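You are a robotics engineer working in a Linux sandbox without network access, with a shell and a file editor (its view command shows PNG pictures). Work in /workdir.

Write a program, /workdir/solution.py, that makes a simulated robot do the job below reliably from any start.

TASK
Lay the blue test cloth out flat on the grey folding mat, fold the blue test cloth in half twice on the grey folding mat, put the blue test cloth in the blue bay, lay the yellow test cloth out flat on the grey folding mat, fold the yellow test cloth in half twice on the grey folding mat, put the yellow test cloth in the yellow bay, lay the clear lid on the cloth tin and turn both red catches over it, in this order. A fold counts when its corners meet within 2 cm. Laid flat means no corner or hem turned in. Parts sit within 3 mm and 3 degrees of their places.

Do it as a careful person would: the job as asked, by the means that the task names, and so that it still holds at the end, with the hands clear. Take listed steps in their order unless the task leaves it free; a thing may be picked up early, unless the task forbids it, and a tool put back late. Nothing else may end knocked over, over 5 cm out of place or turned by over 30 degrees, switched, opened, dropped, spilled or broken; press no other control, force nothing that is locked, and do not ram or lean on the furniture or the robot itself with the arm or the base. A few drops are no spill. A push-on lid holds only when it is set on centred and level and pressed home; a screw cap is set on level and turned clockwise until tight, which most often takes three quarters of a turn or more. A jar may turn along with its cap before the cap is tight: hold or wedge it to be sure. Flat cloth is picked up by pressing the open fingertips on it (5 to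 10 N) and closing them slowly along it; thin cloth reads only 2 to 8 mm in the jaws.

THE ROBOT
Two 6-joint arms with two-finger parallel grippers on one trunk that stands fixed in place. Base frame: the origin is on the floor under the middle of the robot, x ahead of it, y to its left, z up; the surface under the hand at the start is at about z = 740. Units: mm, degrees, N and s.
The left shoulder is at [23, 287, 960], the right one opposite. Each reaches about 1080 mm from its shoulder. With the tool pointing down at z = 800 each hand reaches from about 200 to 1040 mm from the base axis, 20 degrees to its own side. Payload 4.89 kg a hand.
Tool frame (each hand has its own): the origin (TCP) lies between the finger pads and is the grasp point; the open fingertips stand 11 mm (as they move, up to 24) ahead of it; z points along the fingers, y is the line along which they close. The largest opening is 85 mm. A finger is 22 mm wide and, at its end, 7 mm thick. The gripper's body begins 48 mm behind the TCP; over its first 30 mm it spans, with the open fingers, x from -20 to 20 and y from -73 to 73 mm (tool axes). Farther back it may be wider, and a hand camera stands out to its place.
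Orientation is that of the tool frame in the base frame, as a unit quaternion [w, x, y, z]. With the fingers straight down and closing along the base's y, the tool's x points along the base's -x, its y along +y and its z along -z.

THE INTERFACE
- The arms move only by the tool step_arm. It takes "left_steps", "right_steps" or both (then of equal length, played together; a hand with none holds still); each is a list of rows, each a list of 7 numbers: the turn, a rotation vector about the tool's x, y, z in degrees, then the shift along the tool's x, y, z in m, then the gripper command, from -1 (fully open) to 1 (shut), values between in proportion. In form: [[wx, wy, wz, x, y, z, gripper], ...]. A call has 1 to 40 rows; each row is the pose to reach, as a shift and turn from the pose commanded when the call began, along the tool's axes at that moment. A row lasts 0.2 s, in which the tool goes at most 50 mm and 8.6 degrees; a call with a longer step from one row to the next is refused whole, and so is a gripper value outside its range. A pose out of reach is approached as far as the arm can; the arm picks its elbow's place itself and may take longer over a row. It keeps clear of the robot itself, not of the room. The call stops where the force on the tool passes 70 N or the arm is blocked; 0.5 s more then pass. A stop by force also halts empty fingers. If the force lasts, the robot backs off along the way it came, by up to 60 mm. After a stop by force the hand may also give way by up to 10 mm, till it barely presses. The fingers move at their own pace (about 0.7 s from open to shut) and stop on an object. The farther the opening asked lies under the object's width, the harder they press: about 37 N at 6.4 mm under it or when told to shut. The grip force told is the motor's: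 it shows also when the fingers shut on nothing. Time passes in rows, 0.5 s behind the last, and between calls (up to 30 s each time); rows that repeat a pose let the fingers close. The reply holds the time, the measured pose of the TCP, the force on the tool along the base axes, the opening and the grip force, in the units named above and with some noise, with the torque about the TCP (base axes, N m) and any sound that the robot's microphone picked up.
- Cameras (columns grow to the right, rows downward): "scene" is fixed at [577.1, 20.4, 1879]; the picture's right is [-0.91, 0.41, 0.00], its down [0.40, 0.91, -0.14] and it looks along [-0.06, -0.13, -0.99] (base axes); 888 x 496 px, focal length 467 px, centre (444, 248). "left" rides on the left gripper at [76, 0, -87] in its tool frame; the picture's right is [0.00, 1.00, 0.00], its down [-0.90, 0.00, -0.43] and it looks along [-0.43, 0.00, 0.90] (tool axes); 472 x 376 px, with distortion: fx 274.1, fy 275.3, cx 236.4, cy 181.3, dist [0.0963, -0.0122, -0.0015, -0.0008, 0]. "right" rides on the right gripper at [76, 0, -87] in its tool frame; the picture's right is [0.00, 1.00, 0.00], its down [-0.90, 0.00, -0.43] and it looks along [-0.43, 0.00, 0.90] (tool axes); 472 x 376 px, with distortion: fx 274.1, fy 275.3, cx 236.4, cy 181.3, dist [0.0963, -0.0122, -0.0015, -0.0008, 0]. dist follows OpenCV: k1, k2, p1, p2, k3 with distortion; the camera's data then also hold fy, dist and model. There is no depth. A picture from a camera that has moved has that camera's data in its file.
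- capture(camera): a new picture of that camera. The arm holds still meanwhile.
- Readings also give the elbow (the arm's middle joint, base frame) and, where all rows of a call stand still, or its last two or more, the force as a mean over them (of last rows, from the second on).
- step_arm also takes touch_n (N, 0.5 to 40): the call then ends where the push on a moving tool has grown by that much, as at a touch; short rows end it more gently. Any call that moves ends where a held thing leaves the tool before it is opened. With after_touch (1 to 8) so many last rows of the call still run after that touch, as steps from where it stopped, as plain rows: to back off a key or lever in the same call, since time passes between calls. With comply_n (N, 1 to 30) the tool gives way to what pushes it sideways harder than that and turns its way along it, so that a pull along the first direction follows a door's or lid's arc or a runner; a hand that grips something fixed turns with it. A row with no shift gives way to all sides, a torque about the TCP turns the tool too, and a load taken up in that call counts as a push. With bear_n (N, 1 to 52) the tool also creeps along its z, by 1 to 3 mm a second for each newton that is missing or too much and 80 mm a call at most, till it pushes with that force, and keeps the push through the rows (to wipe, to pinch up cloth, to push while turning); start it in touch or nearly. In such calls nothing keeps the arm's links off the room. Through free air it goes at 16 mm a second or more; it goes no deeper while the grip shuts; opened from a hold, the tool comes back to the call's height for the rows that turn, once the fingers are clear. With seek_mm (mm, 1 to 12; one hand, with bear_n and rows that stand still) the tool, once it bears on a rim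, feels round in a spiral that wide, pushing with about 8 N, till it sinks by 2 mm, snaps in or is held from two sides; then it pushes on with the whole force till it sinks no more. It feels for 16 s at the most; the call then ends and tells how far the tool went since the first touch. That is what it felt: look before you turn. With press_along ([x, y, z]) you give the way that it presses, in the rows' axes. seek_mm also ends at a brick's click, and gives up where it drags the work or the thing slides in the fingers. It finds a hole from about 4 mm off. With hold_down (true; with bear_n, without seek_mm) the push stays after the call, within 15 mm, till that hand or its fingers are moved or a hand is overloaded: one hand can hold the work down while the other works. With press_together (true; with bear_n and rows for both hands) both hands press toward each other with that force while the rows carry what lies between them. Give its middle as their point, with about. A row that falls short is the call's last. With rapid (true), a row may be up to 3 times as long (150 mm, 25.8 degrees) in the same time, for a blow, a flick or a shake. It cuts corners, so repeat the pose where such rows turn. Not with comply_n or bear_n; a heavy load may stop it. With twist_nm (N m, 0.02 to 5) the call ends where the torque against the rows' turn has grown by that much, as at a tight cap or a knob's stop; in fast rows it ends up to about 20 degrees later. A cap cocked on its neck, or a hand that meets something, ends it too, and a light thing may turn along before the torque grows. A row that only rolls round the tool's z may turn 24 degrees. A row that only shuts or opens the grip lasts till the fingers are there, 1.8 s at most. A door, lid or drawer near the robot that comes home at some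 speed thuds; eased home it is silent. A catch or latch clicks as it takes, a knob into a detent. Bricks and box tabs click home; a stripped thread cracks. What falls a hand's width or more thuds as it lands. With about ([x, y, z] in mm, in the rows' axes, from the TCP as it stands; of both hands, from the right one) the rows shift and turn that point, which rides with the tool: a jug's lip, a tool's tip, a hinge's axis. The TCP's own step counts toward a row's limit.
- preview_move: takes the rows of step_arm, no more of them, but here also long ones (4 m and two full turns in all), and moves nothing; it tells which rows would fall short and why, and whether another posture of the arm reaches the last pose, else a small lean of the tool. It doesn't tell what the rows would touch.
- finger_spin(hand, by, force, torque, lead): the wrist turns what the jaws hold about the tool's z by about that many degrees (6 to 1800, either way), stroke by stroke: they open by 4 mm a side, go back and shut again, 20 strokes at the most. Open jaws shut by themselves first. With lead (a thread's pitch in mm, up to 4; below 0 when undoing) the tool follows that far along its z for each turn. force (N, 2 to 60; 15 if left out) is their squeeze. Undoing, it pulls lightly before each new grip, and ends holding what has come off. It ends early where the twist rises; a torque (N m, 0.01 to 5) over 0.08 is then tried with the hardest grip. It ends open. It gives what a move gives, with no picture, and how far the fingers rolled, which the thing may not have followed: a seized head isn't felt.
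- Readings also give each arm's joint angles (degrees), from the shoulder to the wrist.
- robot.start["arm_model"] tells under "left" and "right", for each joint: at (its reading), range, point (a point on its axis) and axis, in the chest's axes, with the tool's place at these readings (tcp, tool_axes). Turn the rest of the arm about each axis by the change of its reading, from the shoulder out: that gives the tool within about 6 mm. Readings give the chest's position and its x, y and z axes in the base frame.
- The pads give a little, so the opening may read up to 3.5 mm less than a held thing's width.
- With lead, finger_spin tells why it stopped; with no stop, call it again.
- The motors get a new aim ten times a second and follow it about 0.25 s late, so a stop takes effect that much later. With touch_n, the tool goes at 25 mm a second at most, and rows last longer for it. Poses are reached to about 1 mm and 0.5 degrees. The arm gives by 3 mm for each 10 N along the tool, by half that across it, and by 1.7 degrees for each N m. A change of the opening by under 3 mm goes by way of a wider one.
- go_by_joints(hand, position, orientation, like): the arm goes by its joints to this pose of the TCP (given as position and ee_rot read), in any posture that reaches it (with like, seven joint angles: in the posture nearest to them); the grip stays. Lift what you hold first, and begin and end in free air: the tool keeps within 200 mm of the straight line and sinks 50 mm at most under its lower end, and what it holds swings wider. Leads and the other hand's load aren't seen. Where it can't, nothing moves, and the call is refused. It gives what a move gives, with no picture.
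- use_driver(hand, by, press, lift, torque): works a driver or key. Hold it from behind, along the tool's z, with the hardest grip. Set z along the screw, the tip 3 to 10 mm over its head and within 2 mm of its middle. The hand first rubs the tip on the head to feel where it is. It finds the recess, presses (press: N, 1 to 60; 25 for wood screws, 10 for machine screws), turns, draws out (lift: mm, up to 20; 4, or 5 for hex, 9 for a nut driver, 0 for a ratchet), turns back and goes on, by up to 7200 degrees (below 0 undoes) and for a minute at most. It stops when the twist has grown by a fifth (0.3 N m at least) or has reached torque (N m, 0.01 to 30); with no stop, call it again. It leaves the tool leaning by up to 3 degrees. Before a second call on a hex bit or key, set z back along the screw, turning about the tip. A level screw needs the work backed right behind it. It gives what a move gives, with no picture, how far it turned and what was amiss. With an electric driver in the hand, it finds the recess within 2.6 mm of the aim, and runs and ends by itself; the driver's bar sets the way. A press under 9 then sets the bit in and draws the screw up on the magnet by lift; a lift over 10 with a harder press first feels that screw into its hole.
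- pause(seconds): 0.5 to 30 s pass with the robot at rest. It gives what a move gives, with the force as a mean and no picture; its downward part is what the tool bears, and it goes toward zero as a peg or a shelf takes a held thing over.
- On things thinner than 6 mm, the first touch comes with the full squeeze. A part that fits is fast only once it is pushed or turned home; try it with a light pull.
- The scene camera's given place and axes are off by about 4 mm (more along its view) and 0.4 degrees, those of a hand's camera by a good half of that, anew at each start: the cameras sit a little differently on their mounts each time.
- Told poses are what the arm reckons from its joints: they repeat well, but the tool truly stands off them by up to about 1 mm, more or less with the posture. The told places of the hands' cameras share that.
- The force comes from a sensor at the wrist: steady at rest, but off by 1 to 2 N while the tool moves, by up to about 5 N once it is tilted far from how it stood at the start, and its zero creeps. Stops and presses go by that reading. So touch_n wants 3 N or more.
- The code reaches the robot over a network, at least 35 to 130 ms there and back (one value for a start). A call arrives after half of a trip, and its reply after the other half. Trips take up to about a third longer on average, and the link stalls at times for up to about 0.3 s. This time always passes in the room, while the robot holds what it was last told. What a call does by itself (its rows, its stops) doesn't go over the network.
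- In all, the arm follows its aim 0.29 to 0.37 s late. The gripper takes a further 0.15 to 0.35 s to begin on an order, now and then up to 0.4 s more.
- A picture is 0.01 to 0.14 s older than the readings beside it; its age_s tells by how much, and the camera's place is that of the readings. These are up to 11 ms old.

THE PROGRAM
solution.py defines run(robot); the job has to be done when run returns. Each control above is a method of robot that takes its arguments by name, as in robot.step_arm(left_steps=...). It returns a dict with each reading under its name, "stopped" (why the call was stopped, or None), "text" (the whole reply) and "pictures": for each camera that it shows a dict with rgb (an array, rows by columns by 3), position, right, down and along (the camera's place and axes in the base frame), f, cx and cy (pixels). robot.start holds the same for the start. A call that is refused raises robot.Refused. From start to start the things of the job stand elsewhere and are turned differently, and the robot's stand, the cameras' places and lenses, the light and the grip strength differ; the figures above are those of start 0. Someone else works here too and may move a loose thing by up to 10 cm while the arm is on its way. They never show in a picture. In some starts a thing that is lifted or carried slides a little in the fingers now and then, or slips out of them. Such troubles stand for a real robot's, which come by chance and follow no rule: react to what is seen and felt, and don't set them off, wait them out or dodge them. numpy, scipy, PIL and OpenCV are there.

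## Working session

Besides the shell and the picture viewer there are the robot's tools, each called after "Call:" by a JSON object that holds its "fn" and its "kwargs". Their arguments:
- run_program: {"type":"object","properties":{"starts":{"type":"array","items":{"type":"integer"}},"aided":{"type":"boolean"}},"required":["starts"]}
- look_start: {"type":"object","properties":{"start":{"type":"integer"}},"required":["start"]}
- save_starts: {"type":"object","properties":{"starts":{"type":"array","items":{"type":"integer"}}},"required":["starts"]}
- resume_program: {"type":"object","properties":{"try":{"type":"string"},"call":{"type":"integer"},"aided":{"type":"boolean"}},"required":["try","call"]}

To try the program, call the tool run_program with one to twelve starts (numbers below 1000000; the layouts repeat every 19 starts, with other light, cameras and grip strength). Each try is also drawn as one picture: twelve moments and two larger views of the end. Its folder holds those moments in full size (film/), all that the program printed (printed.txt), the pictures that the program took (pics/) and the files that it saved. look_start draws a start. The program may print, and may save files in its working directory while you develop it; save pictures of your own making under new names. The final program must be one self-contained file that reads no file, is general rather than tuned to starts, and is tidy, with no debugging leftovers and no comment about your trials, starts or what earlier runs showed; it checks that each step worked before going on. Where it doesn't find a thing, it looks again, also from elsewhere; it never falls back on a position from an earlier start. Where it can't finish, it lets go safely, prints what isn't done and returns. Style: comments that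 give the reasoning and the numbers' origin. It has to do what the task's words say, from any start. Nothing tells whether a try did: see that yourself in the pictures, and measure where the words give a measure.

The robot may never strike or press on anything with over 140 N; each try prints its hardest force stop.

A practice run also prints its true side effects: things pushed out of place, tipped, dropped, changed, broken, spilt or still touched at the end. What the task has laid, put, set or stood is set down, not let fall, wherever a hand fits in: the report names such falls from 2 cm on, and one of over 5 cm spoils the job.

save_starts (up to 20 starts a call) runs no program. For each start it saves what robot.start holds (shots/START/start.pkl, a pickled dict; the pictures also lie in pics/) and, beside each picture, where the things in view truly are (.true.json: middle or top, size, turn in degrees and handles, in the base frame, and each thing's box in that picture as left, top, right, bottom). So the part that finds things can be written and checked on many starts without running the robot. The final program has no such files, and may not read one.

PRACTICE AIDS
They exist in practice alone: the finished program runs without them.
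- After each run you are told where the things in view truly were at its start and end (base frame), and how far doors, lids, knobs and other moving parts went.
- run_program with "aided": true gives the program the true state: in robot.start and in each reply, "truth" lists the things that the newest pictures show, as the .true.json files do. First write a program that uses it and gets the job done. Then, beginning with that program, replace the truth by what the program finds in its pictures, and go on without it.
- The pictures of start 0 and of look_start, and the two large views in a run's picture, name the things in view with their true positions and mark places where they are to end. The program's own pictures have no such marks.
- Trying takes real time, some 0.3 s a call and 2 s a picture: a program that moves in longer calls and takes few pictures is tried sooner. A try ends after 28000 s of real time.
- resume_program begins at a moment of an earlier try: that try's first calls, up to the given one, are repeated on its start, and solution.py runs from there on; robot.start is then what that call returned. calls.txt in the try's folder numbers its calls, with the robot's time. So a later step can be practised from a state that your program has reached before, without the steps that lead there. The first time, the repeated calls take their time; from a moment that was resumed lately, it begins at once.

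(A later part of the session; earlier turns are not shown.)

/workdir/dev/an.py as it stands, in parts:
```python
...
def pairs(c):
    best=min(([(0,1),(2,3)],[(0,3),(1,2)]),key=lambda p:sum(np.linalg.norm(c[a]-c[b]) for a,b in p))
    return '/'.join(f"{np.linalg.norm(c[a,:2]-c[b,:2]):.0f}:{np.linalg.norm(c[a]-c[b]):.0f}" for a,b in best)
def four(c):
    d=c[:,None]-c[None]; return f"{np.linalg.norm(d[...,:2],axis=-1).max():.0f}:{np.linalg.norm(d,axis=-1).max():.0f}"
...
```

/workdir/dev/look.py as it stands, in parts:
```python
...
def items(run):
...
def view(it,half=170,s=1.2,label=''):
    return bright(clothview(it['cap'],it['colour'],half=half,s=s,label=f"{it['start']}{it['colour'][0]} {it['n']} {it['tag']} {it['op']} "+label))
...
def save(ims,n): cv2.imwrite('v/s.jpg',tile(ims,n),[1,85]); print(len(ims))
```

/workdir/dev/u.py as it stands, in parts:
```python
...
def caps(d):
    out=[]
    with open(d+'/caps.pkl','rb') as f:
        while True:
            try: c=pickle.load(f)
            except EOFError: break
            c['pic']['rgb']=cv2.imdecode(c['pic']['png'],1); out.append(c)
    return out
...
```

```bash
cd /workdir/dev; cat p4_cloth.py; cat d0.py f1.py z_log.py
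```

```text
CLOTH = 277.0        # a flat cloth's side
BITE = 38.0          # the cloth buckles in waves of 35 mm, so a grip gathers that much and a little more


class Grip:
    """Fingers that bear on the cloth `wide` apart round `start` and meet at `end`.

    `step` is how much higher the finger at `end` stands, on top of the layers.
    """

    def __init__(self, start, end, wide, yaw, step=0.0):
        self.start, self.end, self.wide, self.yaw, self.step = start, end, wide, wrap(yaw, 180), step
        self.floor, self.press = MAT_Z, 1.5

    def facing(self, yaw):
        """The gripper closes alike after a half turn; take the turn that is nearer to this yaw."""
        self.yaw = yaw + wrap(self.yaw - yaw, 180)
        return self

    def feet(self):
        return self.start + np.outer((-1, 1), way(self.yaw + 90)) * (self.wide / 2 + 7)

    def axes(self, gap=0):
        return down(self.yaw, unit(self.end - self.start) * np.degrees(self.step / (max(gap, 16) + 7)))

    def pose(self, gap, lift, step=None):
        """The way point at which the lowest fingertip edge is `lift` over the floor."""
        axes = self.axes(gap)
        z = self.floor + lift + (gap / 2 + 5) * abs(axes[2, 1])
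        return tips(at(self.end + (self.start - self.end) * gap / self.wide, z), axes, gap, step)


def pinch(spot, ridge, wide=45.0):
    """Both fingers on the cloth raise a ridge between them. Only the top layer comes up."""
    return Grip(spot, spot, wide, heading(ridge))


def plough(rim, inward, layers=1, bite=BITE):
    """One finger holds the cloth down while the other sweeps its rim up from the mat, with all its layers."""
    return Grip(rim + inward * (bite - 12) / 2, rim + inward * bite, bite + 12, heading(inward) + 90, STEPS[layers])


STEPS = {1: 1.5, 2: 4.2, 4: 8.0}


class Folder:
    """Spreads, folds and stows one cloth.

    A sharp bend stays in the cloth as a crease, and a creased corner stands up. So all grips keep off the corners.
    """

    def __init__(self, arms, bench, colour):
        self.arms, self.bench, self.colour = arms, bench, colour
        self.mat = Box(bench.mat, 0, MAT_SIZE)
        # Both hands reach best at y = 0; the mat has 70 mm to spare on that side.
        self.middle = bench.mat + vec(0, np.clip(-80 - bench.mat[1], 0, 70))
        self.held = [self.middle]
        self.random = np.random.default_rng(0)

    def look(self, spot):
        arms = self.arms
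        if spot[0] < self.mat.centre[0] + 120:
            pose = eye(at(spot, MAT_Z), 460)
        else:
            pose = eye(at(vec(spot[0], min(spot[1], -20)), MAT_Z), 380, lean=15)
        plan = Plan(arms.view("right", pose, left=self.bench.parked("left")), spot, vec(270, 330), z=MAT_Z + 3, grey=self.bench.grey)
        # The bays are framed in the cloths' colours.
        return find_cloth(plan, self.colour, self.bench.tin.outside(plan.xy) > 8)

    def find(self, first):
        """The cloth's whole outline. Look where it should be, then on the mat and round it."""
        spots = [first, self.middle] + [self.mat.centre + offset for offset in ((330, 120), (330, -160), (0, 250), (0, -150))]
        for spot in spots:
            for _ in range(3):
                outline = self.look(spot)
                if not outline:
                    break
                if outline.whole:
                    return outline
                spot = outline.centre
            if outline:
                return outline
        raise Trouble(f"the {self.colour} cloth is not in sight")

    def is_free(self, grip):
        """Clear of the tin and the back wall, and no finger has to climb the mat's edge."""
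        climbs = self.mat.outside(grip.feet()).max() > -8 and self.mat.outside(grip.end) < 8
        return not climbs and self.bench.tin.outside(grip.feet()).min() > 45 and grip.start[0] < self.mat.centre[0] + 420

    def take(self, grips, force=6.0):
        """Press on the cloth, shut the fingers along it and lift it a little; True if every hand holds some."""
        arms = self.arms
        for grip in grips.values():
            grip.floor = MAT_Z if self.mat.outside(grip.start) < 0 else TABLE_Z
        if not arms.move({h: [g.pose(g.wide, 80), g.pose(g.wide, 25), ()] for h, g in grips.items()}):
            return False
        zero = {h: arms.force(h)[2] for h in grips}
        for attempt in range(4):
            if not arms.move({h: [g.pose(g.wide, -g.press, 9), (), ()] for h, g in grips.items()}, pressed=attempt > 0):
                return False
            felt = {h: arms.force(h)[2] - zero[h] for h in grips}
            # The arm gives by a millimetre for 3 N.
            for hand, grip in grips.items():
                grip.press += 2.0 if felt[hand] < 1 else (force - felt[hand]) / 3.0
            if min(felt.values()) >= 1:
                break
        dbg('FELT', *felt.values())
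        shares = [*np.linspace(1, 0, 8), 0]
        for _ in range(5):
            # The fingers follow their order a row later than the arm does.
            rows = {h: [g.pose(g.wide * now, -g.press + abs(g.press) * max(0, 0.5 - 1.5 * now))[:2] + (g.wide * then,)
                        for now, then in zip(shares, shares[1:])] for h, g in grips.items()}
            if arms.play(rows, pressed=True):
                break
            left = max(arms.gap(h) / g.wide for h, g in grips.items())
            shares = [left] + [share for share in shares if share < left - 0.07 or share == 0]
        arms.move({h: [g.pose(0, 20 + max(0, -g.press), 12)] for h, g in grips.items()}, pressed=True)
        dbg('GRIP', *[arms.gap(h) for h in grips])
        # Empty fingers read under 1 mm.
        return all(arms.gap(h) > 1.0 for h in grips)

    def release(self, hands, onward=vec(0, 0), gap=28):
        """Open, and leave the way that the gripped hem is to fall."""
        places = {h: self.arms.pos(h) + at(30 * onward, 0) for h in hands}
        self.arms.move({h: [(None, None, gap), (), (place + 20 * UP, None, None, 20), (place + 70 * UP,)] for h, place in places.items()})

    def behind(self, outline, corner):
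        """A pinch behind a jutting point, far enough in for both fingers to stand on the cloth."""
        if OPT['early'] == 'B':
            return plough(corner.tip, corner.inward)
        for depth in range(44, 85, 8):
            grip = pinch(corner.tip + depth * corner.inward, corner.inward)
            if min(outline.depth(foot) for foot in grip.feet()) > -2:
                break
        return grip

    def fetch(self, outline):
        """Lift the cloth by a jutting point and draw it out along the mat; a true corner then trails."""
        arms = self.arms
        options = []
        for corner in outline.corners:
            grip = self.behind(outline, corner)
            for hand in HANDS:
                # Pointing down, a hand reaches 925 mm from its arm's base axis.
                reach = norm(grip.start - vec(60, 420 * SIDE[hand]))
                cost = abs(corner.angle - 85) + 0.1 * reach + 10 * max(0, reach - 890) + 200 * (not self.is_free(grip))
                options.append((cost + 40 * (hand == "left") + 25 * self.random.random(), hand, grip))
        _, hand, grip = min(options, key=lambda option: option[0])
        if hand == "left":
            arms.go("right", *self.bench.parked("right"))
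        end = self.middle + vec(0, -165)
        if self.take({hand: grip}):
            # The cloth's diagonal is 390 mm long.
            arms.move({hand: [(at(grip.end - vec(60, 0), 950),), (at(self.middle + vec(30, 205), 1130), down()), (), (),
                              tips(at(end, 765), down(0, vec(0, 20)), 0, 35)]})
            self.held = [end]
        self.release([hand], vec(0, -1))

    def along_hem(self, outline, first, last):
        """Grips on the hem that runs counterclockwise between two corners."""
        along = unit(last - first)
        grips = []
        for corner, sense in ((first, 1), (last, -1)):
            if OPT['final'] == 'V':
                grips.append(pinch(corner + sense * 12 * along + 33 * left_of(along), along))
                continue
            spot = corner + sense * OPT['inset'] * along
            grips.append(plough(spot - left_of(along) * outline.depth(spot), left_of(along)))
        return grips

    def choose(self, outline):
        """Two grips to hang the cloth from, best the ends of a hem.

        What hung lowest last time was free to fall open, so true corners and hems are likeliest there.
        """
        def trailing(place):
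            if len(self.held) == 1:
                return norm(place - self.held[0])
            return abs(cross(unit(self.held[1] - self.held[0]), place - self.held[0]))

        farthest = max(trailing(point) for point in outline.points[::5])
        options = []
        if outline.area > 0.82 * CLOTH ** 2:
            quad = outline.quad()
            for side, (length, stray, _) in enumerate(zip(*outline.flaws())):
                ends = quad[side], quad[(side + 1) % 4]
                score = 1.5 * trailing(np.mean(ends, 0)) / farthest - max(0, abs(length - CLOTH) - 6) / 14 - stray / 8
                options.append((score + 5, self.along_hem(outline, *ends), 'quad'))

        def genuine(corner):
            share = trailing(corner.tip) / farthest
            square = np.exp(-((corner.angle - 90) / 28) ** 2) * (0.5 + 0.5 * min(1, min(corner.edges) / 70))
            return np.log(square * (1.0 if share > 0.9 else 0.7 if share > 0.4 else 0.4) + 0.03)

        for first in outline.corners:
            for last in outline.corners:
                count = (last.index - first.index) % len(outline.points)
                chord = norm(last.tip - first.tip)
                if not 0 < count <= len(outline.points) / 2:
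                    continue
                arc = outline.arc(first.index, first.index + count)
                score = genuine(first) + genuine(last) - 1.4 * (chord > CLOTH + 18) - 0.7 * (2 * count > CLOTH + 35)
                if abs(chord - CLOTH) < 18 and np.abs(cross(arc - arc[0], unit(arc[-1] - arc[0]))).max() < 14 and min(first.angle, last.angle) > 65:
                    options.append((score + 1, self.along_hem(outline, first.tip, last.tip), 'hem'))
                options.append((score + min(0, chord - 220) / 100, [self.behind(outline, first), self.behind(outline, last)], 'points'))
        # Upright hands need 120 mm between them. A little chance keeps a stubborn shape from meeting the same grips again.
        options = [(score + 0.3 * self.random.normal(), grips, kind) for score, grips, kind in options
                   if norm(grips[0].start - grips[1].start) > 125 and all(map(self.is_free, grips))]
        if options:
            dbg('CHOICE', max(options, key=lambda option: option[0])[2], *[f'{k}={v}' for k, v in OPT.items()])
        return max(options, key=lambda option: option[0])[1] if options else None

    def spread(self, outline, pair):
        """Hang the cloth taut between the hands and draw it down onto the mat, the same face up."""
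        arms = self.arms
        grips = dict(zip(HANDS, sorted(pair, key=lambda grip: 0.15 * grip.end[0] - grip.end[1])))
        ends = {h: g.end for h, g in grips.items()}
        span = ends["left"] - ends["right"]
        spin = wrap(90 - heading(span))
        ahead = vec(np.sign(cross(span, outline.centre - ends["right"])), 0)

        def awkward(yaws):
            # The camera stands 85 mm out behind each hand, and must miss the other hand.
            cameras = {h: ends[h] - 85 * way(yaws[h]) for h in HANDS}
            room = min(norm(cameras["left"] - cameras["right"]) + 20, *(norm(cameras[h] - ends[OTHER[h]]) for h in HANDS))
            over = max(abs(SIDE[h] * (yaws[h] + extra) + 21) - 151 for h in HANDS for extra in (0, spin))
            return sum(abs(yaws[h] + spin / 2) for h in HANDS) + 8 * max(0, 140 - room) + 50 * max(0, over)

        yaws = min(({"left": grips["left"].yaw + a, "right": grips["right"].yaw + b} for a in (-180, 0, 180) for b in (-180, 0, 180)), key=awkward)
        dbg('PAIR', ends['left'], ends['right'], 'spin', spin, 'ahead', ahead[0], *yaws.values())
        if not self.take({h: g.facing(yaws[h]) for h, g in grips.items()}):
            return self.release(HANDS)
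        # It hangs over the edge of the mat that its lower hem is to lie at, as far as the arms allow.
        start = vec(np.clip(self.middle[0] - 205 * ahead[0], 250, 745), self.middle[1])
        middle, half = (ends["left"] + ends["right"]) / 2, norm(span) / 2 - 4
        arms.move({h: [(at(middle + share * (start - middle) + SIDE[h] * half * way(90 - spin * (1 - share)), z), down(yaws[h] + spin * share))
                       for share, z in ((0, 850), (0.15, 950), (0.4, 1020), (0.7, 1045), (1, 1045))] for h in HANDS})

        def pull():
            return (arms.force("right")[1] - arms.force("left")[1]) / 2

        for _ in range(3):
            if pull() > 0.75 or min(map(arms.gap, HANDS)) < 1 or arms.move(
                    {h: [(at(start + vec(0, SIDE[h] * 180), 1045), None, None, 3.5)] for h in HANDS}, touch_n=3):
                break
        half = (arms.pos("left")[1] - arms.pos("right")[1]) / 2 - np.clip(1 + 1.2 * pull(), 0, 6)
        dbg('WIDTH', 2 * half, pull(), *map(arms.gap, HANDS))
        end = self.middle + ahead * (CLOTH / 2 - BITE - 4)

        def pose(hand, place, z, tilt=0, step=None, gap=0):
            return tips(at(place + vec(0, SIDE[hand] * half), z), down(yaws[hand] + spin, -ahead * tilt), gap, step)

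        tilt, high = OPT['tilt'], OPT['high']
        for _ in range(3):
            if arms.move({h: [pose(h, start, 1000), pose(h, end - 40 * ahead, 800, tilt, 35), pose(h, end, 775, tilt, 20),
                              pose(h, end, MAT_Z + high, tilt, 10)] for h in HANDS}) or max(map(arms.gap, HANDS)) < 1:
                break
            start = (arms.pos("left") + arms.pos("right"))[:2] / 2
        self.held = [end + vec(0, SIDE[h] * half) for h in HANDS]
        if OPT['final'] == 'V' and high < 5:
            arms.move({h: [pose(h, end + ahead * gap / 2, MAT_Z + high, 0, None, gap) for gap in (8, 16, 24, 32, 40, 46, 46)] for h in HANDS})
            return self.release(HANDS, ahead, 46)
        self.release(HANDS, ahead)

    def is_flat(self, outline):
        """A hem turned in takes 17 mm or more off a side, a corner turned in 12 mm off its tip."""
        lengths, strays, cuts = outline.flaws()
        dbg('FLAWS', outline.area / CLOTH ** 2 * 100, lengths, strays, cuts)
        return np.abs(lengths - CLOTH).max() < 10 and strays.max() < 7 and cuts.max() < 16 and self.mat.outside(outline.points).max() < -5

    def fold_once(self, flat):
        """Lift the cloth by its middle line, so that the halves hang evenly, and lay it down toward the left."""
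        arms = self.arms
        quad = flat.quad()
        near, far = quad[:2].mean(0), quad[2:].mean(0)
        along = unit(far - near)
        grips = {"left": pinch(near + 12 * along, along).facing(0), "right": pinch(far - 12 * along, along).facing(0)}
        if not self.take(grips):
            self.release(HANDS)
            return False
        half = norm(far - near) / 2 - 12
        top = MAT_Z + CLOTH / 2 + 14
        goal = vec(self.mat.centre[0] - 12, min(self.mat.centre[1] + 190, 20))

        def pose(hand, place, z, yaw=0, tilt=0, step=None):
            return tips(at(place - SIDE[hand] * half * way(yaw), z), down(yaw, vec(0, -tilt)), 0, step)

        arms.move({h: [pose(h, (near + far) / 2, MAT_Z + 85, heading(along), 0, 25), pose(h, (near + far) / 2, top, heading(along), 0, 25),
                       pose(h, goal - vec(0, 152), top, 0, 0, 30), (), pose(h, goal - vec(0, 50), MAT_Z + 32, 0, 20, 25),
                       pose(h, goal, MAT_Z + 14, 0, 25, 18)] for h in HANDS})
        self.release(HANDS, vec(0, 1), 24)
        self.held = [goal + vec(-half, 0), goal + vec(half, 0)]
        return True

    def is_left_behind(self, rim, inward):
        """Whether the right hand's camera still sees cloth where the gripped rim lay."""
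        plan = Plan(self.arms.look("right"), rim, vec(40, 40), grey=self.bench.grey)
        places = rim + np.arange(4, 13, 2)[:, None, None] * inward + np.arange(-24, 25, 4)[:, None] * left_of(inward)
        share = np.mean(plan.sample(plan.cloth_colour(self.colour), places) > 0.45)
        dbg('BEHIND', 100 * share, 100 * plan.sample(plan.seen, places).mean())
        return share > 0.4

    def fold_again(self, strip):
        """Carry the near end of the doubled cloth over to the far end."""
        arms = self.arms
        quad = strip.quad()
        across = unit(quad[0] - quad[1] + quad[3] - quad[2])
        along = -left_of(across)
        rim = quad[1] + OPT['inset2'] * unit(quad[0] - quad[1])
        grip = plough(rim, along, 2).facing(90)
        end = quad[2] + OPT['inset2'] * unit(quad[3] - quad[2]) - along * (BITE - OPT['extra'])

        def pose(share, z, tilt, gap=0, step=22, onward=0):
            return tips(at(grip.end + share * (end - grip.end) + onward * along, MAT_Z + z), down(grip.yaw, -along * tilt), gap, step)

        tilt = OPT['tilt2']
        while tilt > 20 and arms.strain("right", [pose(0.5, 75, 30), pose(1, 15, tilt), pose(1, 39, tilt - 10, 20, onward=42)]) > 0:
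            tilt -= 4
        held = self.take({"right": grip}, 7)
        arms.move({"right": [pose(0.2, 52, 0.2 * tilt), ()]})
        behind = self.is_left_behind(rim, along); tell(self.colour, 'held2'); dbg('TILT', tilt)
        if not held or behind or arms.gap("right") > 7:
            arms.move({"right": [pose(0, 12, 0)]})
            self.release(["right"], -along)
            return False
        arms.move({"right": [pose(0.5, 75, 0.6 * tilt), pose(0.8, 49, 0.95 * tilt), pose(1, 15, tilt, step=12), (),
                             pose(1, 24, tilt, 20, onward=-5), (), (), pose(1, 39, tilt - 10, 20, 12, 42), pose(1, 90, 0.3 * tilt, 20, 40, 60)]})
        return True

    def stow(self, packet, bay):
        """Take all four layers by the middle of their open side and draw them in over the tin's near wall."""
        arms = self.arms
        quad = packet.quad()
        rim, inward = quad[1:3].mean(0), left_of(unit(quad[2] - quad[1]))
        size = norm(quad[[0, 3]].mean(0) - rim)
        grip = plough(rim, inward, 4, OPT['bite4']).facing(0)
        out = way(bay.yaw - 90)

        def pose(place, z, yaw, lean=0, step=None, gap=0):
            return tips(at(place, z), down(yaw, out * lean), gap, step)

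        held = self.take({"right": grip}, 7)
        arms.move({"right": [pose(grip.end + 25 * inward, 795, grip.yaw, 0, 20), ()]})
        behind = self.is_left_behind(rim, inward); tell(self.colour, 'held4')
        if not held or behind:
            arms.move({"right": [pose(grip.end, MAT_Z + 16, grip.yaw, 0, 15)]})
            self.release(["right"], -inward)
            return False
        hang = size - OPT['bite4']
        end = bay.centre + out * (size / 2 - OPT['bite4'] + 4)
        lean = OPT['lean4']
        arms.move({"right": [pose(grip.end + 50 * inward, 765 + hang, grip.yaw, 0, 25), pose(bay.centre - 125 * out, 768 + hang, bay.yaw, 0, 30), (),
                             pose(bay.centre - 20 * out, 812, bay.yaw, 0.7 * lean, 20), pose(end - 12 * out, 785, bay.yaw, lean, 15),
                             pose(end, 764, bay.yaw, lean, 12)]})
        place = arms.pos("right")
        arms.move({"right": [(None, None, 26), (), (place + 30 * UP, None, None, 12), (place + at(-50 * out, 130),)]})
        return True

OPT = dict(early='S', final='E', inset=44, tilt=0, high=12, inset2=60, extra=10, tilt2=52, bite4=38, lean4=22)
def cloth(name): return TRUTH[name + ' test cloth']
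def corners(name): return np.array(cloth(name)['own_corners'])
def tell(name, tag=''):
    if name + ' test cloth' in TRUTH: dbg('TRUE', tag, name, corners(name), str(cloth(name)['lies_open']), cloth(name)['top_z'])
def run(robot):
    a = Arms(robot); b = Bench(a)
    rng = np.random.default_rng(int(abs(a.pos('right').sum() * 100) + 1000 * robot.start['pictures']['scene']['f']))
    pick = lambda *v: v[rng.integers(len(v))]
    b.survey(); b.see_tin(); b.clear_mat()
    for colour, off, sx in (('blue', (315, 140), -90), ('yellow', (340, -130), 90)):
        f = Folder(a, b, colour); f.random = rng
        OPT['early'] = pick('S', 'S', 'B')
        o = f.find(b.mat + off); lays = 0
        for it in range(10):
            tell(colour, f'it{it}')
            flat = f.is_flat(o)
            if flat and lays >= 3: break
            if it == 9: break
            OPT.update(pick(dict(final='E', inset=44, tilt=0, high=12), dict(final='E', inset=27, tilt=0, high=12), dict(final='E', inset=44, tilt=-12, high=9),
                            dict(final='E', inset=44, tilt=15, high=16), dict(final='V', inset=0, tilt=-8, high=4), dict(final='V', inset=0, tilt=0, high=12)))
            pair = f.choose(o) if f.mat.outside(o.centre) < 0 else None
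            if pair: f.spread(o, pair); lays += 1
            else: f.fetch(o)
            o = f.find(f.middle)
        OPT.update(inset2=pick(52, 69), extra=10, bite4=pick(38, 46))
        dbg('KW', *[f'{k}={v}' for k, v in OPT.items()])
        for k in range(2):
            ok = f.fold_once(o); o = f.find(f.middle); tell(colour, 'fold1'); dbg('QUAD', o.quad(), *o.flaws())
            if ok: break
        for k in range(3):
            ok = f.fold_again(o); o = f.find(o.centre); tell(colour, 'fold2'); dbg('QUAD', o.quad(), *o.flaws())
            if ok: break
        tin = b.see_tin()[0]; bay = Box(tin.centre + sx * way(tin.yaw), tin.yaw, (174, 174))
        for k in range(3):
            if f.stow(o, bay): break
            o = f.find(o.centre); tell(colour, 'again')
        b.see_tin(); tell(colour, 'bay'); dbg('BAY', bay.centre, b.tin.centre - tin.centre)
    a.move({h: [b.parked(h)] for h in HANDS})


# ---- development wrapper ----
import json as _json, time as _time, sys as _sys, traceback as _tb
TRUTH = {}
_LOG = None
def dbg(*a):
    _LOG.write(' '.join(str(np.round(x, 1).tolist()) if isinstance(x, (np.ndarray, float, np.floating)) else str(x) for x in a) + '\n'); _LOG.flush()
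class _Spy:
    def __init__(s, robot):
        s._r = robot; s.start = robot.start; s.Refused = robot.Refused; s.n = 0; s.t0 = _time.time(); s.pics = []
        s._truth(robot.start)
    def _truth(s, rep):
        t = rep.get('truth') or []
        t = t['things'] if isinstance(t, dict) else t
        for o in t: TRUTH[o['name']] = o
        return t
    def __getattr__(s, name):
        f = getattr(s._r, name)
        def call(**kw):
            rep = f(**kw); s.n += 1
            t = s._truth(rep)
            opt = {k: v for k, v in kw.items() if not k.endswith('_steps')}
            hs = [h for h in ('left', 'right') if h + '_steps' in kw]
            n = len(kw[hs[0] + '_steps']) if hs else ''
            line = f"[{s.n} {_time.time()-s.t0:.0f}s t={rep.get('time_s')}] {name} {n} {opt or ''}"
            for h in hs: line += f" {h[0]}:{rep[h+'_position']} F{rep[h+'_ft_force']} T{rep[h+'_ft_torque'][:2]} g{rep[h+'_finger_gap']}/{rep[h+'_gripper_force']}"
            if rep.get('stopped'): line += ' STOP ' + rep['stopped'][:70]
            for l in rep.get('text', '').split('\n'):
                if l and not l.startswith(('left_', 'right_', 'time_s', 'chest', 'stops so', 'stopped in', 'left joints', 'right joints', 'truth')) and name != 'capture': line += ' | ' + l[:200]
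            dbg(line)
            if name == 'capture':
                import pickle
                p = dict(rep['pictures'][kw['camera']]); p['png'] = cv2.imencode('.png', p.pop('rgb'))[1]
                with open('caps.pkl', 'ab') as fh:
                    pickle.dump(dict(n=s.n, camera=kw['camera'], pic=p, truth={o['name']: o for o in t}, state={k: v for k, v in rep.items() if k not in ('pictures', 'truth', 'text')}), fh)
            return rep
        return call
_run = run
def run(robot):
    global _LOG
    _LOG = open('log.txt', 'w')
    try:
        _run(_Spy(robot))
    except Exception:
        dbg(_tb.format_exc()); print('EXC', _tb.format_exc()[-200:])
```

```bash
cd /workdir/dev; cat p3_bench.py; cat an.py look.py u.py raw.py
```

```text
# The side wall stands 158 mm from the tin's middle and the right forearm's end 165 mm to that side of
# an upright tool, so over the tin the fingertips lean toward the wall, which swings the arm away from it.
TIN_LEAN = 9.0
LID_GRIP_Z = 774.0          # the TCP for a lid on the mat: the fingertips then stay 3 mm over its plate
WALL_Z = 787.0              # the top of the tin's walls
LID_HIGH_Z = LID_GRIP_Z + 80   # the rim then passes 10 mm over the knobs
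SEAT_RISE = 39.5            # from the mat to the lid's seat; caught on a wall it stands 3 to 8 mm higher


def lid_axes(hand, yaw):
    """The tool's axes for holding a lid whose length has this heading."""
    return down(yaw) if hand == "left" else down(yaw - 90, way(yaw - 90) * TIN_LEAN)


class Bench:
    """The mat, the tin, its lid and its catches."""

    def __init__(self, arms):
        self.arms = arms
        self.mat = None
        self.grey = None
        self.tin = None

    def parked(self, hand):
        """Beside the mat, where the hand casts no shadow on it and clears the cabinet and the wall."""
        return at(self.mat + (vec(-120, 340) if hand == "left" else vec(-60, -280)), 1020), down(), None

    def survey(self):
        """Find the mat, and on its edges the error of the right camera's mount (about 2 mm and 0.2 degrees)."""
        arms = self.arms
        for spot in ((500, -120), (620, -120), (400, -120), (500, 30), (500, -250)):
            mat = find_mat(arms.view("right", eye(at(spot, MAT_Z), 460), left=(vec(460, 330, 1080), down(), 85)))
            if mat:
                break
        else:
            raise Trouble("the mat is not in sight")
        # A mount's error turns with the hand and grows with its height, while the mat stays put.
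        views = []
        for offset, height, yaw, lean in (((0, 0), 460, 0, -10), ((0, -40), 460, -90, -5), ((0, -160), 300, -90, TIN_LEAN)):
            picture = arms.view("right", eye(at(mat.centre + offset, MAT_Z), height, yaw, lean))
            places, sides = mat_edges(picture, mat)
            views.append((picture, picture.project(np.c_[places, np.full(len(places), MAT_Z)]), sides))

        def misfits(values):
            box, mount = Box(values[:2], values[2], np.add(MAT_SIZE, values[3])), values[4:]
            edges = [box.misfit(Picture(seen.data, mount).on_plane(pixels, MAT_Z), sides) for seen, pixels, sides in views if len(sides)]
            return np.r_[np.concatenate(edges), values[3] / 1.5, mount[:3] / 1.5, mount[3:] / 0.15]

        values = optimize.least_squares(misfits, np.r_[mat.centre, mat.yaw, np.zeros(7)], loss="soft_l1").x
        self.mat, arms.mount["right"] = values[:2], values[4:]
        plan = Plan(views[0][0], self.mat - vec(0, 80), vec(160, 140), mm=4)
        self.grey = np.median(plan.rgb[plan.seen], 0)

    def see_tin(self):
        """The tin, its catches and the picture. The tin is loose, so it is looked at before each use."""
        for offset in ((45, -360), (130, -360), (-40, -360), (45, -260)):
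            picture = self.arms.view("right", eye(at(self.mat + offset, 790), 300, -90, TIN_LEAN))
            catches = find_catches(picture, self.grey)
            if catches:
                front, back = (catch.pivot for catch in catches)
                self.tin = Box((front + back) / 2, heading(back - front), (358, 184))
                return self.tin, catches, picture
        raise Trouble("the tin is not in sight")

    def see_lid(self, hand, first=None):
        """Look for the lid where it was, then beside the mat and on it."""
        spots = [self.mat + offset for offset in ((60, 320), (200, 330), (-40, 280), (0, 100), (0, -80))]
        for spot in ([] if first is None else [first]) + spots[0 if hand == "left" else 3:]:
            lid = find_lid(self.arms.view(hand, eye(at(spot, MAT_Z), 420)), spot, vec(330, 330))
            if lid:
                return lid
        raise Trouble("the lid is not in sight")

    def grip_handle(self, hand, place, yaw):
        """Grip the handle that has this heading, with the TCP at this place.

        The left hand takes it across. The right hand takes it by its ends, since then it can lean while
        the lid stays level.
        """
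        arms = self.arms
        width = HANDLE[1] if hand == "left" else HANDLE[0]
        arms.go(hand, place + 32 * UP, lid_axes(hand, yaw), min(85, width + 40))
        arms.go(hand, place, step=5, touch_n=5)
        if arms.pos(hand)[2] < place[2] + 4:
            arms.go(hand, gap=0)
            if abs(arms.gap(hand) - width) < 4:
                return True
        self.let_go(hand)
        return False

    def take_lid(self, hand, lid):
        """Pick the lid from the table, after a last look in case it was moved."""
        for _ in range(6):
            yaw = wrap(lid.yaw, 180)
            pose = eye(at(lid.centre, RIM_Z), 300, *((yaw, 0) if hand == "left" else (yaw - 90, TIN_LEAN)))
            seen = find_lid(self.arms.view(hand, pose), lid.centre, vec(280, 280)) or self.see_lid(hand, lid.centre)
            moved, lid = norm(seen.centre - lid.centre) > 15, seen
            if not moved and self.grip_handle(hand, at(lid.centre, LID_GRIP_Z), yaw + wrap(lid.yaw - yaw, 180)):
                return
        raise Trouble("the lid's handle could not be gripped")

    def set_down(self, hand, place):
        """Lower the held lid until it is borne, which is expected with the TCP at this place."""
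        if self.arms.go(hand, place + 12 * UP, step=20):
            self.arms.go(hand, place - 8 * UP, step=2.5, touch_n=5)

    def let_go(self, hand):
        self.arms.move({hand: [(None, None, 85), (self.arms.pos(hand) + 70 * UP, None, None, 25)]})

    def shift_lid(self, lid, goal):
        """The left hand lays the lid at the goal, lengthwise ahead. It carries it low, in case it slips."""
        arms = self.arms
        for _ in range(4):
            self.take_lid("left", lid)
            carry = LID_GRIP_Z + 18
            # It turns where its corners, 201 mm out, miss both the cabinet and the heaps.
            turning = at(self.mat + vec(-10, 220), carry)
            if arms.move({"left": [(at(arms.pos("left"), carry), None, None, 10), (turning, None, None, 30),
                                   (None, down()), (at(goal, carry), None, None, 30)]}):
                self.set_down("left", at(goal, LID_GRIP_Z))
            self.let_go("left")
            lid = self.see_lid("left", goal)
            if norm(lid.centre - goal) < 20 and abs(wrap(lid.yaw, 180)) < 10:
                return lid
        raise Trouble("the lid could not be moved")

    def clear_mat(self):
        """Move the lid aside if it lies on the mat."""
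        self.arms.go("right", *self.parked("right"))
        lid = self.see_lid("left")
        if lid.corners()[:, 1].min() < self.mat[1] + MAT_SIZE[1] / 2 - 3:
            self.shift_lid(lid, self.mat + vec(5, 365))
        self.arms.go("left", *self.parked("left"))

    def seat_lid(self, tin):
        """Put the lid in corner first, since its rim has only 1 mm of play.

        The tilted lid dips one corner well inside the walls and slides into the tin's corner. As it is
        levelled, the walls guide the rim like the blades of scissors, and the loose tin gives a little.
        """
        arms = self.arms
        seat = at(tin.centre, LID_GRIP_Z + SEAT_RISE)
        frame = turn(UP, tin.yaw)
        corner = frame @ vec(-178, 90, WALL_Z - seat[2])

        def pose(shift, pitch, roll, step=None):
            tilt = turn(frame[:, 1], -pitch) @ turn(frame[:, 0], -roll)
            return seat + corner + frame @ shift - tilt @ corner, tilt @ lid_axes("right", tin.yaw), None, step

        # The far end must still miss its knob, 9 mm off. Sideways, a second try allows for a slide in the fingers.
        for spare in (5, 11):
            inside, home = vec(4.5, -spare, 1.5), vec(-2.5, spare - 2, 1.5)
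            if arms.move({"right": [pose(inside + 12 * UP, 2, 3, 20), (), pose(inside, 2, 3, 4), (), pose(home, 2, 3, 3),
                                    pose(home, 2, 1.5), pose(home, 2, 0), pose(home, 1.3, 0), pose(home, 0.6, 0), pose(home, 0, 0)]}):
                arms.move({"right": [pose(home - vec(-1.5, 1, 9), 0, 0, 2)]}, touch_n=5)
            if abs(arms.gap("right") - HANDLE[0]) > 4:
                return False
            if arms.pos("right")[2] < seat[2] + 1.9:
                return True
            arms.go("right", arms.pos("right") + 14 * UP)
        self.set_down("right", seat)
        return False

    def retrieve_lid(self, goal):
        """Bring back to the mat a lid that slipped out or lies askew on the tin, at whatever height and tilt."""
        arms = self.arms
        for offset in ((45, -280), (45, -360), (20, -120), (45, -280), (45, -200)):
            found = locate_handle(*(arms.view("right", eye(at(self.mat + offset + vec(x, 0), 790), 340, -90, TIN_LEAN)) for x in (-70, 70)))
            # On the mat the handle's middle is at z = 763; 3 mm more spare the fingertips a tilted plate.
            if found and self.grip_handle("right", found[0] + (LID_GRIP_Z - 760) * UP, found[1]):
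                high = max(LID_HIGH_Z, arms.pos("right")[2] + 25)
                if arms.move({"right": [(at(arms.pos("right"), high), None, None, 15), (at(goal, high), lid_axes("right", 0), None, 35)]}):
                    self.set_down("right", at(goal, LID_GRIP_Z + 3))
                    self.let_go("right")
                    break
                self.let_go("right")
        return self.see_lid("right", goal)

    def lay_lid(self):
        """Only the left hand reaches the lid and only the right one the tin, so it changes hands on the mat."""
        arms = self.arms
        meeting = self.mat + vec(10, 0)
        arms.go("right", *self.parked("right"))
        lid = self.shift_lid(self.see_lid("left"), meeting)
        arms.go("left", *self.parked("left"))
        for _ in range(5):
            tin = self.see_tin()[0]
            self.take_lid("right", lid)
            low, beside = LID_GRIP_Z + 18, tin.centre + vec(0, 215)
            seated = arms.move({"right": [(at(arms.pos("right"), low), None, None, 10), (at(beside, low), lid_axes("right", tin.yaw), None, 30),
                                          (at(beside, LID_HIGH_Z), None, None, 25), (at(tin.centre, LID_HIGH_Z), None, None, 35)]}) and self.seat_lid(tin)
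            self.let_go("right")
            if seated:
                tin, _, picture = self.see_tin()
                if any(norm(bar.centre - tin.centre) < 4.5 for bar in find_handles(picture)):
                    return
            lid = self.retrieve_lid(meeting)
        raise Trouble("the lid does not seat")

    def turn_catch(self, catch, tin):
        """Turn a knob in a loose fork, which does not drag the tin, until it clicks at its stop."""
        arms = self.arms

        def fork(z, angle, gap, step=None):
            return tips(at(catch.pivot, z), down(tin.yaw - 90 + catch.sense * angle, vec(0, -TIN_LEAN)), gap, step)

        clicked = False
        arms.move({"right": [fork(870, catch.angle, 26), fork(822, catch.angle, 26, 25)]})
        if arms.move({"right": [fork(799, catch.angle, 26, 5)]}, touch_n=5):
            arms.move({"right": [fork(799, catch.angle, 12), ()]})
            # The knob lags the 12 mm fork by about 8 degrees.
            for angle in (97, 102, 106):
                arms.move({"right": [fork(799, angle, 12), ()]})
                clicked = "click" in arms.state["text"]
                if clicked:
                    break
            arms.move({"right": [fork(799, 92, 26), ()]})
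        arms.go("right", arms.pos("right") + 70 * UP, step=25)
        return clicked

    def turn_catches(self):
        """A catch is shut when its knob is seen along the tin and it has clicked or been driven home twice."""
        sure = [0, 0]
        for _ in range(4):
            tin, catches, _ = self.see_tin()
            todo = [index for index, catch in enumerate(catches) if catch.angle < 78 or sure[index] < 2]
            if not todo:
                return
            for index in todo:
                sure[index] += 2 if self.turn_catch(catches[index], tin) else 1
        raise Trouble("a catch does not turn")
import glob,re,ast,sys,numpy as np
from u import rundirs
def parse(l):
    c=np.array(ast.literal_eval(l[l.index('[['):l.index(']]')+2])); return c,float(l.split()[-2])
def pairs(c):
    best=min(([(0,1),(2,3)],[(0,3),(1,2)]),key=lambda p:sum(np.linalg.norm(c[a]-c[b]) for a,b in p))
    return '/'.join(f"{np.linalg.norm(c[a,:2]-c[b,:2]):.0f}:{np.linalg.norm(c[a]-c[b]):.0f}" for a,b in best)
def four(c):
    d=c[:,None]-c[None]; return f"{np.linalg.norm(d[...,:2],axis=-1).max():.0f}:{np.linalg.norm(d,axis=-1).max():.0f}"
if __name__=='__main__':
  for d in rundirs(sys.argv[1]):
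    s=''
    for l in open(d+'/log.txt'):
        w=l.split()
        if not w: continue
        if l.startswith('TRUE'):
            c,op=parse(l)
            if w[1]=='it0': s+='\n'+d.split('start')[1]+w[2][0]+' '
            elif w[1].startswith('it'): s+=f"{op*100:.0f} "; last=c
            elif w[1]=='fold1': s+=f"\n     z{[int(z-742) for z in last[:,2]]} F1 {pairs(c)} "
            elif w[1] in('fold2','bay'): s+=f"{w[1]} {four(c)} "
        elif l.startswith('CHOICE'):
            kw=dict(x.split('=') for x in w[2:]); s+= kw['early'] if w[1]=='points' else w[1][0]+kw['final']+kw['inset']+'t'+kw['tilt']; s+='>'
        elif l.startswith('GRIP') and min(map(float,w[1:]))<=1: s+='!'
        elif l.startswith('GRIP') and max(map(float,w[1:]))>5: s+='#'
        elif l.startswith('BEHIND'): s+=f"b{float(w[1]):.0f} "
        elif 'STOP' in l and 'touch_n' not in l: s+='(stop)' if 'limit' in l else '(slip)'
        elif 'Error' in l or 'Trouble' in l: s+=l.strip()[:80]
    print(s[1:] if s[:1]=='\n' else s)
# usage: look.py RUN tagregex [half] [s] [cols] : the capture just before each TRUE line that matches
from u import *
from an import parse
import sys,re,os
def bright(im):
    im=im.astype(np.float32); return np.clip(255*(im/np.percentile(im,98))**0.8*0.85,0,255).astype(np.uint8).copy()
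def items(run):
    for d in rundirs(run):
        cs={c['n']:c for c in caps(d)}; n=None; choice=''
        for l in open(d+'/log.txt'):
            m=re.match(r'\[(\d+) .*capture',l)
            if m: n=int(m.group(1))
            if l.startswith('CHOICE'): choice=l
            if l.startswith('TRUE') and n in cs:
                w=l.split(); c,op=parse(l)
                yield dict(start=d.split('start')[1],n=n,tag=w[1],colour=w[2],c=c,op=op,cap=cs[n],choice=choice,dir=d)
def view(it,half=170,s=1.2,label=''):
    return bright(clothview(it['cap'],it['colour'],half=half,s=s,label=f"{it['start']}{it['colour'][0]} {it['n']} {it['tag']} {it['op']} "+label))
def rawview(it): 
    im=bright(it['cap']['pic']['rgb'][:,:,::-1]); cv2.putText(im,f"{it['start']}{it['colour'][0]} {it['n']} {it['tag']}",(4,14),0,.5,(0,0,255),1)
    for k,p in enumerate(project(it['cap']['pic'],it['c'])): cv2.circle(im,tuple(map(int,p)),2,(0,0,255),-1); cv2.putText(im,str(k),tuple(map(int,p)),0,.4,(255,255,255))
    return im
def save(ims,n): cv2.imwrite('v/s.jpg',tile(ims,n),[1,85]); print(len(ims))
import cv2,numpy as np,pickle,json
def project(p,P):
    P=np.asarray(P,float); d=P-np.asarray(p['position'])
    z=d@np.asarray(p['along']); x=d@np.asarray(p['right'])/z; y=d@np.asarray(p['down'])/z
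    if 'dist' in p:
        k1,k2,p1,p2,k3=p['dist']; r2=np.minimum(x*x+y*y,3); g=1+k1*r2+k2*r2*r2+k3*r2**3
        x,y=x*g+2*p1*x*y+p2*(r2+2*x*x),y*g+p1*(r2+2*y*y)+2*p2*x*y
    u=p['cx']+p['f']*x; v=p['cy']+p.get('fy',p['f'])*y
    return np.stack([np.where(z>0,u,-1e4),np.where(z>0,v,-1e4)],-1)
def ortho(p,x0,x1,y0,y1,z,s=1.0,grid=0):
    xs=np.arange(x1,x0,-s); ys=np.arange(y1,y0,-s)
    X,Y=np.meshgrid(xs,ys,indexing='ij')
    uv=project(p,np.stack([X,Y,np.full_like(X,z,dtype=float)],-1)).astype(np.float32)
    im=cv2.remap(np.ascontiguousarray(p['rgb'][:,:,::-1]),uv[...,0],uv[...,1],cv2.INTER_CUBIC)
    if grid:
        for x in range(int(np.ceil(x0/grid))*grid,int(x1),grid):
            r=int((x1-x)/s); cv2.line(im,(0,r),(12,r),(0,0,255)); cv2.putText(im,str(x),(14,r+4),0,.4,(0,255,255))
            for y in range(int(np.ceil(y0/grid))*grid,int(y1),grid):
                c=int((y1-y)/s); cv2.circle(im,(c,r),1,(0,0,255),-1)
        for y in range(int(np.ceil(y0/grid))*grid,int(y1),grid):
            c=int((y1-y)/s); cv2.line(im,(c,0),(c,12),(0,0,255)); cv2.putText(im,str(y),(c-12,24),0,.4,(0,255,255))
    return im
def loadpic(path):
    p=json.load(open(path[:-4]+'.json')); p['rgb']=cv2.imread(path)[:,:,::-1].copy(); return p
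def tile(ims,n):
    h=max(i.shape[0] for i in ims); w=max(i.shape[1] for i in ims)
    ims=[cv2.copyMakeBorder(i,0,h-i.shape[0],0,w-i.shape[1],0) for i in ims]
    while len(ims)%n: ims.append(ims[0]*0)
    return np.vstack([np.hstack(ims[j:j+n]) for j in range(0,len(ims),n)])
import glob
def caps(d):
    out=[]
    with open(d+'/caps.pkl','rb') as f:
        while True:
            try: c=pickle.load(f)
            except EOFError: break
            c['pic']['rgb']=cv2.imdecode(c['pic']['png'],1); out.append(c)
    return out
def rundirs(pat): return sorted(glob.glob(f"/workdir/runs/{pat}"+("" if "start" in pat else "*")),key=lambda s:(s.split('/')[-1][:3],int(s.split('start')[-1].split('_')[0])))
def clothview(c,name=None,half=190,s=1.3,label='',z=745):
    ts=[t for n,t in c['truth'].items() if 'test cloth' in n and (name is None or name in n)]
    if not ts: return np.zeros((10,10,3),np.uint8)
    t=min(ts,key=lambda t:t['centre'][0])
    x,y,_=t['centre']
    im=ortho(c['pic'],x-half,x+half,y-half,y+half,z,s)
    for k,o in enumerate(t['own_corners']):
        q=(int((y+half-o[1])/s),int((x+half-o[0])/s)); cv2.circle(im,q,2,(0,0,255),-1); cv2.putText(im,f'{k}:{int(o[2]-742)}',q,0,.4,(255,255,255))
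    cv2.putText(im,label,(4,14),0,.5,(0,0,255),1)
    return im
import sys,os
from u import *
ims=[]; sel=[int(x) for x in sys.argv[2:]]; Z=float(os.environ.get('Z',1))
for d in rundirs(sys.argv[1]):
    for c in caps(d):
        if (sel and c['n'] not in sel) or (c['camera']=='scene' and not sel): continue
        im=c['pic']['rgb'][:,:,::-1].astype(np.float32); im=np.clip(255*(im/np.percentile(im,98))**0.75*0.85,0,255).astype(np.uint8).copy()
        if Z>1:
            h,w=im.shape[:2]; cy=int(os.environ.get('CY',200)); im=cv2.resize(im[cy-int(h/Z/2):cy+int(h/Z/2),int(w/2-w/Z/2):int(w/2+w/Z/2)],(w,h),interpolation=cv2.INTER_CUBIC)
        cv2.putText(im,str(c['n'])+c['camera'],(4,14),0,.5,(0,0,255),1); ims.append(im)
cv2.imwrite('v/s.jpg',tile(ims,3),[1,88])
```

```bash
cd /workdir/dev; python3 an.py 40; ls ../runs | tail -20; cat ../runs/040_start0/calls.txt 2>/dev/null | head -5; ls ../runs/040_*/ | head -20
```

```text
038_start10
038_start13
038_start14
038_start7
039_start10
039_start13
039_start14
039_start7
040_start0
040_start1
040_start17
040_start18
040_start2
040_start3
040_start4
040_start5
040_start6
040_start7
040_start8
040_start9
1 2.5 s step_arm
2 2.6 s capture
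3 4.2 s step_arm
4 4.3 s capture
5 8.1 s step_arm
../runs/040_start0/:
calls.txt
caps.pkl
film
film.png
log.txt
pics
printed.txt
solution.py

../runs/040_start1/:
calls.txt
caps.pkl
film
film.png
log.txt
pics
printed.txt
solution.py
```

```bash
cd /workdir/dev; python3 an.py 040; cat ../runs/040_start0/printed.txt | head -20; python3 - <<'E'
from u import *
c=caps('/workdir/runs/040_start0')
for k,v in c[-1]['truth'].items(): print(k, v)
E
```

```text
0b 27 S>!29 S>43 S>(slip)!41 S>!39 S>53 S>!50 S>!47 S>36 
     z[10, 1, 1, 0] F1 189:189/168:168 
     z[10, 1, 1, 0] F1 189:189/168:168 b6 fold2 261:261 b0 bay 228:229 
0y 30 S>#57 S>88 qE44t-12>98 qE27t0>95 qV0t-8>83 hE44t-12>94 qV0t-8>84 qV0t-8>87 
     z[4, 1, 1, 1] F1 8:8/52:53 b0 fold2 159:159 b34 bay 229:230 
1b 58 B>95 qE44t0>97 qE44t0>95 qE44t0>96 qV0t-8>88 qV0t0>93 qV0t-8>89 qE27t0>95 
     z[1, 2, 2, 6] F1 23:23/13:16 b0 fold2 22:22 b0 bay 124:132 
1y 50 hE44t-12>69 B>94 qE27t0>97 qV0t0>86 qE27t0>94 qE44t-12>!88 qE44t15>(slip)!80 B>88 
     z[1, 3, 1, 1] F1 20:23/30:30 b0 fold2 187:187 b2 bay 246:246 
2b 34 B>57 B>63 hE27t0>92 qE27t0>(stop)98 qE27t0>97 qE44t15>95 qE44t15>(stop)98 qV0t0>(slip)(slip)74 (slip)
     z[3, 19, 1, 0] F1 87:88/168:168 b0 fold2 215:215 b0 (slip)bay 216:216 
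2y 47 B>56 B>(slip)36 B>65 B>73 qE44t0>89 qE44t-12>(stop)64 B>76 qE44t0>91 
     z[1, 7, 6, 1] F1 51:51/49:49 !b31 fold2 296:296 b15 fold2 110:112 b0 bay 126:126 
3b 36 B>#49 B>55 B>97 qE44t15>87 qE44t0>87 qE44t-12>87 qV0t-8>(slip)!85 qE44t15>68 
     z[12, 13, 2, 11] F1 46:46/102:102 b20 fold2 216:216 b2 bay 206:206 
3y 42 S>(slip)!39 S>75 hV0t-8>84 qE44t-12>93 qE44t0>96 qV0t-8>94 qE27t0>95 qV0t0>91 
     z[1, 1, 1, 1] F1 9:10/16:18 b0 fold2 17:21 b0 bay 123:124 
4b 28 S>47 S>51 S>77 S>76 S>66 S>66 S>66 S>66 
     z[1, 1, 28, 1] F1 45:52/57:58 b0 fold2 75:76 b0 bay 110:110 
4y 59 hE44t0>#70 B>89 qE44t15>95 qE27t0>96 qE44t15>96 qE44t-12>99 
     z[2, 10, 1, 1] F1 10:10/2:3 b0 fold2 152:153 b5 bay 169:170 
5b #36 S>47 S>!40 S>64 S>!58 S>!51 S>57 S>70 S>(slip)!67 
     z[1, 18, 1, 2] F1 33:37/117:118 b0 fold2 109:112 b0 bay 119:119 
5y 31 S>69 S>(slip)!65 S>79 S>71 S>(slip)!71 hE44t15>93 qE27t0>95 qV0t0>86 (slip)!
     z[9, 1, 1, 2] F1 235:235/197:197 #
     z[9, 1, 1, 2] F1 4:20/34:34 b0 fold2 56:56 #b0 bay 68:68 
6b 27 27 S>32 S>!31 S>46 S>61 S>62 S>72 S>69 (slip)
     z[1, 1, 1, 1] F1 193:193/211:211 
     z[1, 1, 1, 1] F1 193:193/211:211 b25 fold2 253:253 b0 bay 252:252 
6y 31 28 S>(slip)!27 S>!25 S>26 S>41 S>63 S>48 S>#69 
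     z[1, 1, 7, 12] F1 81:81/49:50 b0 fold2 201:201 b0 bay 223:223 
7b 25 S>42 S>50 S>46 S>66 S>(slip)!66 S>(slip)!66 S>(slip)!64 S>64 
     z[1, 8, 6, 1] F1 78:79/63:63 b8 fold2 162:162 b3 bay 188:189 
7y 43 B>76 B>88 qE44t-12>95 qE27t0>91 qE44t-12>92 qE27t0>(stop)94 qE27t0>94 qV0t-8>(stop)(stop)(stop)(stop)!92 
     z[1, 1, 1, 2] F1 11:12/11:11 b0 fold2 19:19 b0 bay 151:153 
8b 35 S>(slip)!34 S>31 S>#62 S>!63 S>66 S>(slip)!64 S>(slip)!64 S>(slip)!64 
     z[1, 1, 1, 1] F1 47:47/36:36 b0 fold2 49:53 #b0 bay 200:200 
8y 48 B>96 qV0t0>89 qE27t0>(stop)100 
     z[5, 1, 1, 1] F1 4:4/8:8 b0 fold2 208:208 b62 b2 bay 234:234 
9b 33 B>60 B>(stop)95 qV0t-8>88 qE27t0>(stop)93 qV0t0>84 hE44t-12>95 qE44t-12>98 qE27t0>(stop)(stop)92 
     z[9, 7, 10, 17] F1 9:18/9:16 b0 fold2 51:52 b0 bay 136:147 
9y 36 S>49 S>(slip)!48 hE44t0>95 qE44t15>(stop)(stop)(stop)(stop)90 qE27t0>95 qE44t15>(stop)(stop)(stop)92 qE27t0>96 qE44t15>94 
     z[1, 1, 1, 1] F1 4:4/20:20 b2 fold2 159:159 b85 b0 bay 247:247 
17b 38 S>50 S>57 S>57 S>73 S>(slip)!68 S>68 S>68 S>68 
     z[3, 1, 2, 11] F1 78:78/11:15 b60 fold2 265:265 b57 fold2 254:254 b63 fold2 246:246 !b5 b0 bay 207:208 
17y #34 S>42 S>!38 S>60 S>!57 S>70 S>69 S>!68 S>!66 
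     z[13, 3, 18, 0] F1 38:40/20:22 #b40 fold2 228:228 b37 fold2 59:59 b0 bay 333:333 
18b 19 25 S>!26 S>!26 S>!27 S>!29 S>35 S>45 S>!43 
     z[15, 26, 14, 1] F1 230:231/144:145 (slip)
     z[15, 26, 14, 1] F1 230:231/144:145 b0 fold2 204:204 b18 bay 264:264 
18y 39 S>!34 S>!34 S>!35 S>56 S>(slip)!56 S>(slip)!56 S>56 S>56 
     z[1, 3, 1, 0] F1 216:216/39:39 
     z[1, 3, 1, 0] F1 216:216/39:39 #b0 fold2 307:307 b0 fold2 272:272 b0 bay 184:185 
blue test cloth {'name': 'blue test cloth', 'centre': [504.0, -438.0, 768.0], 'corners': [[551.0, -353.0, 790.0], [480.0, -304.0, 766.0], [455.0, -518.0, 771.0], [535.0, -528.0, 770.0]], 'top_z': 806.0, 'own_corners': [[536.0, -387.0, 745.0], [487.0, -532.0, 745.0], [556.0, -451.0, 769.0], [480.0, -304.0, 766.0]], 'lies_open': 0.24}
grey folding mat {'name': 'grey folding mat', 'top': [545.0, -82.0, 742.0], 'size': [476.0, 366.0], 'yaw': -90.0}
yellow test cloth {'name': 'yellow test cloth', 'centre': [668.0, -429.0, 759.0], 'corners': [[768.0, -497.0, 756.0], [704.0, -341.0, 788.0], [625.0, -320.0, 752.0], [616.0, -520.0, 748.0]], 'top_z': 800.0, 'own_corners': [[649.0, -301.0, 743.0], [739.0, -508.0, 745.0], [768.0, -497.0, 756.0], [616.0, -520.0, 748.0]], 'lies_open': 0.34}
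yellow bay {'name': 'yellow bay', 'top': [680.0, -443.0, 744.0], 'size': [174.0, 174.0], 'yaw': -90.0}
clear tin lid {'name': 'clear tin lid', 'centre': [659.0, 292.0, 757.0], 'size': [184.0, 358.0, 34.0], 'yaw': 89.0, 'tilt': 0, 'foot_top_z': [740.0, 774.0]}
cloth tin {'name': 'cloth tin', 'centre': [590.0, -443.0, 765.0], 'size': [184.0, 402.0, 51.0], 'yaw': -90.0, 'tilt': 0, 'foot_top_z': [740.0, 791.0]}
back turn catch {'name': 'back turn catch', 'centre': [782.0, -438.0, 800.0], 'handles': [[782.0, -442.0, 804.0]], 'moves': 'turns', 'axis': [0.0, 0.0, 1.0], 'pivot': [782.0, -442.0, 792.0], 'now': 0.0, 'shut_open': [0.0, 90.0]}
front turn catch {'name': 'front turn catch', 'centre': [398.0, -439.0, 800.0], 'handles': [[398.0, -444.0, 804.0]], 'moves': 'turns', 'axis': [0.0, 0.0, -1.0], 'pivot': [398.0, -444.0, 792.0], 'now': 0.0, 'shut_open': [0.0, 90.0]}
```

```bash
cd /workdir/dev; python3 - <<'E'
from look import *
from an import pairs,four
its=[i for i in items('040') if (i['start']+i['colour'][0]) in ('1b','3y','7y','4y','8y','9y') and i['tag'] in('fold1','fold2')]
ims=[view(i,half=165 if i['tag']=='fold1' else 165,s=1.0,label=pairs(i['c']) if i['tag']=='fold1' else four(i['c'])) for i in its]
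save(ims,4)
E
```

```text
12
```

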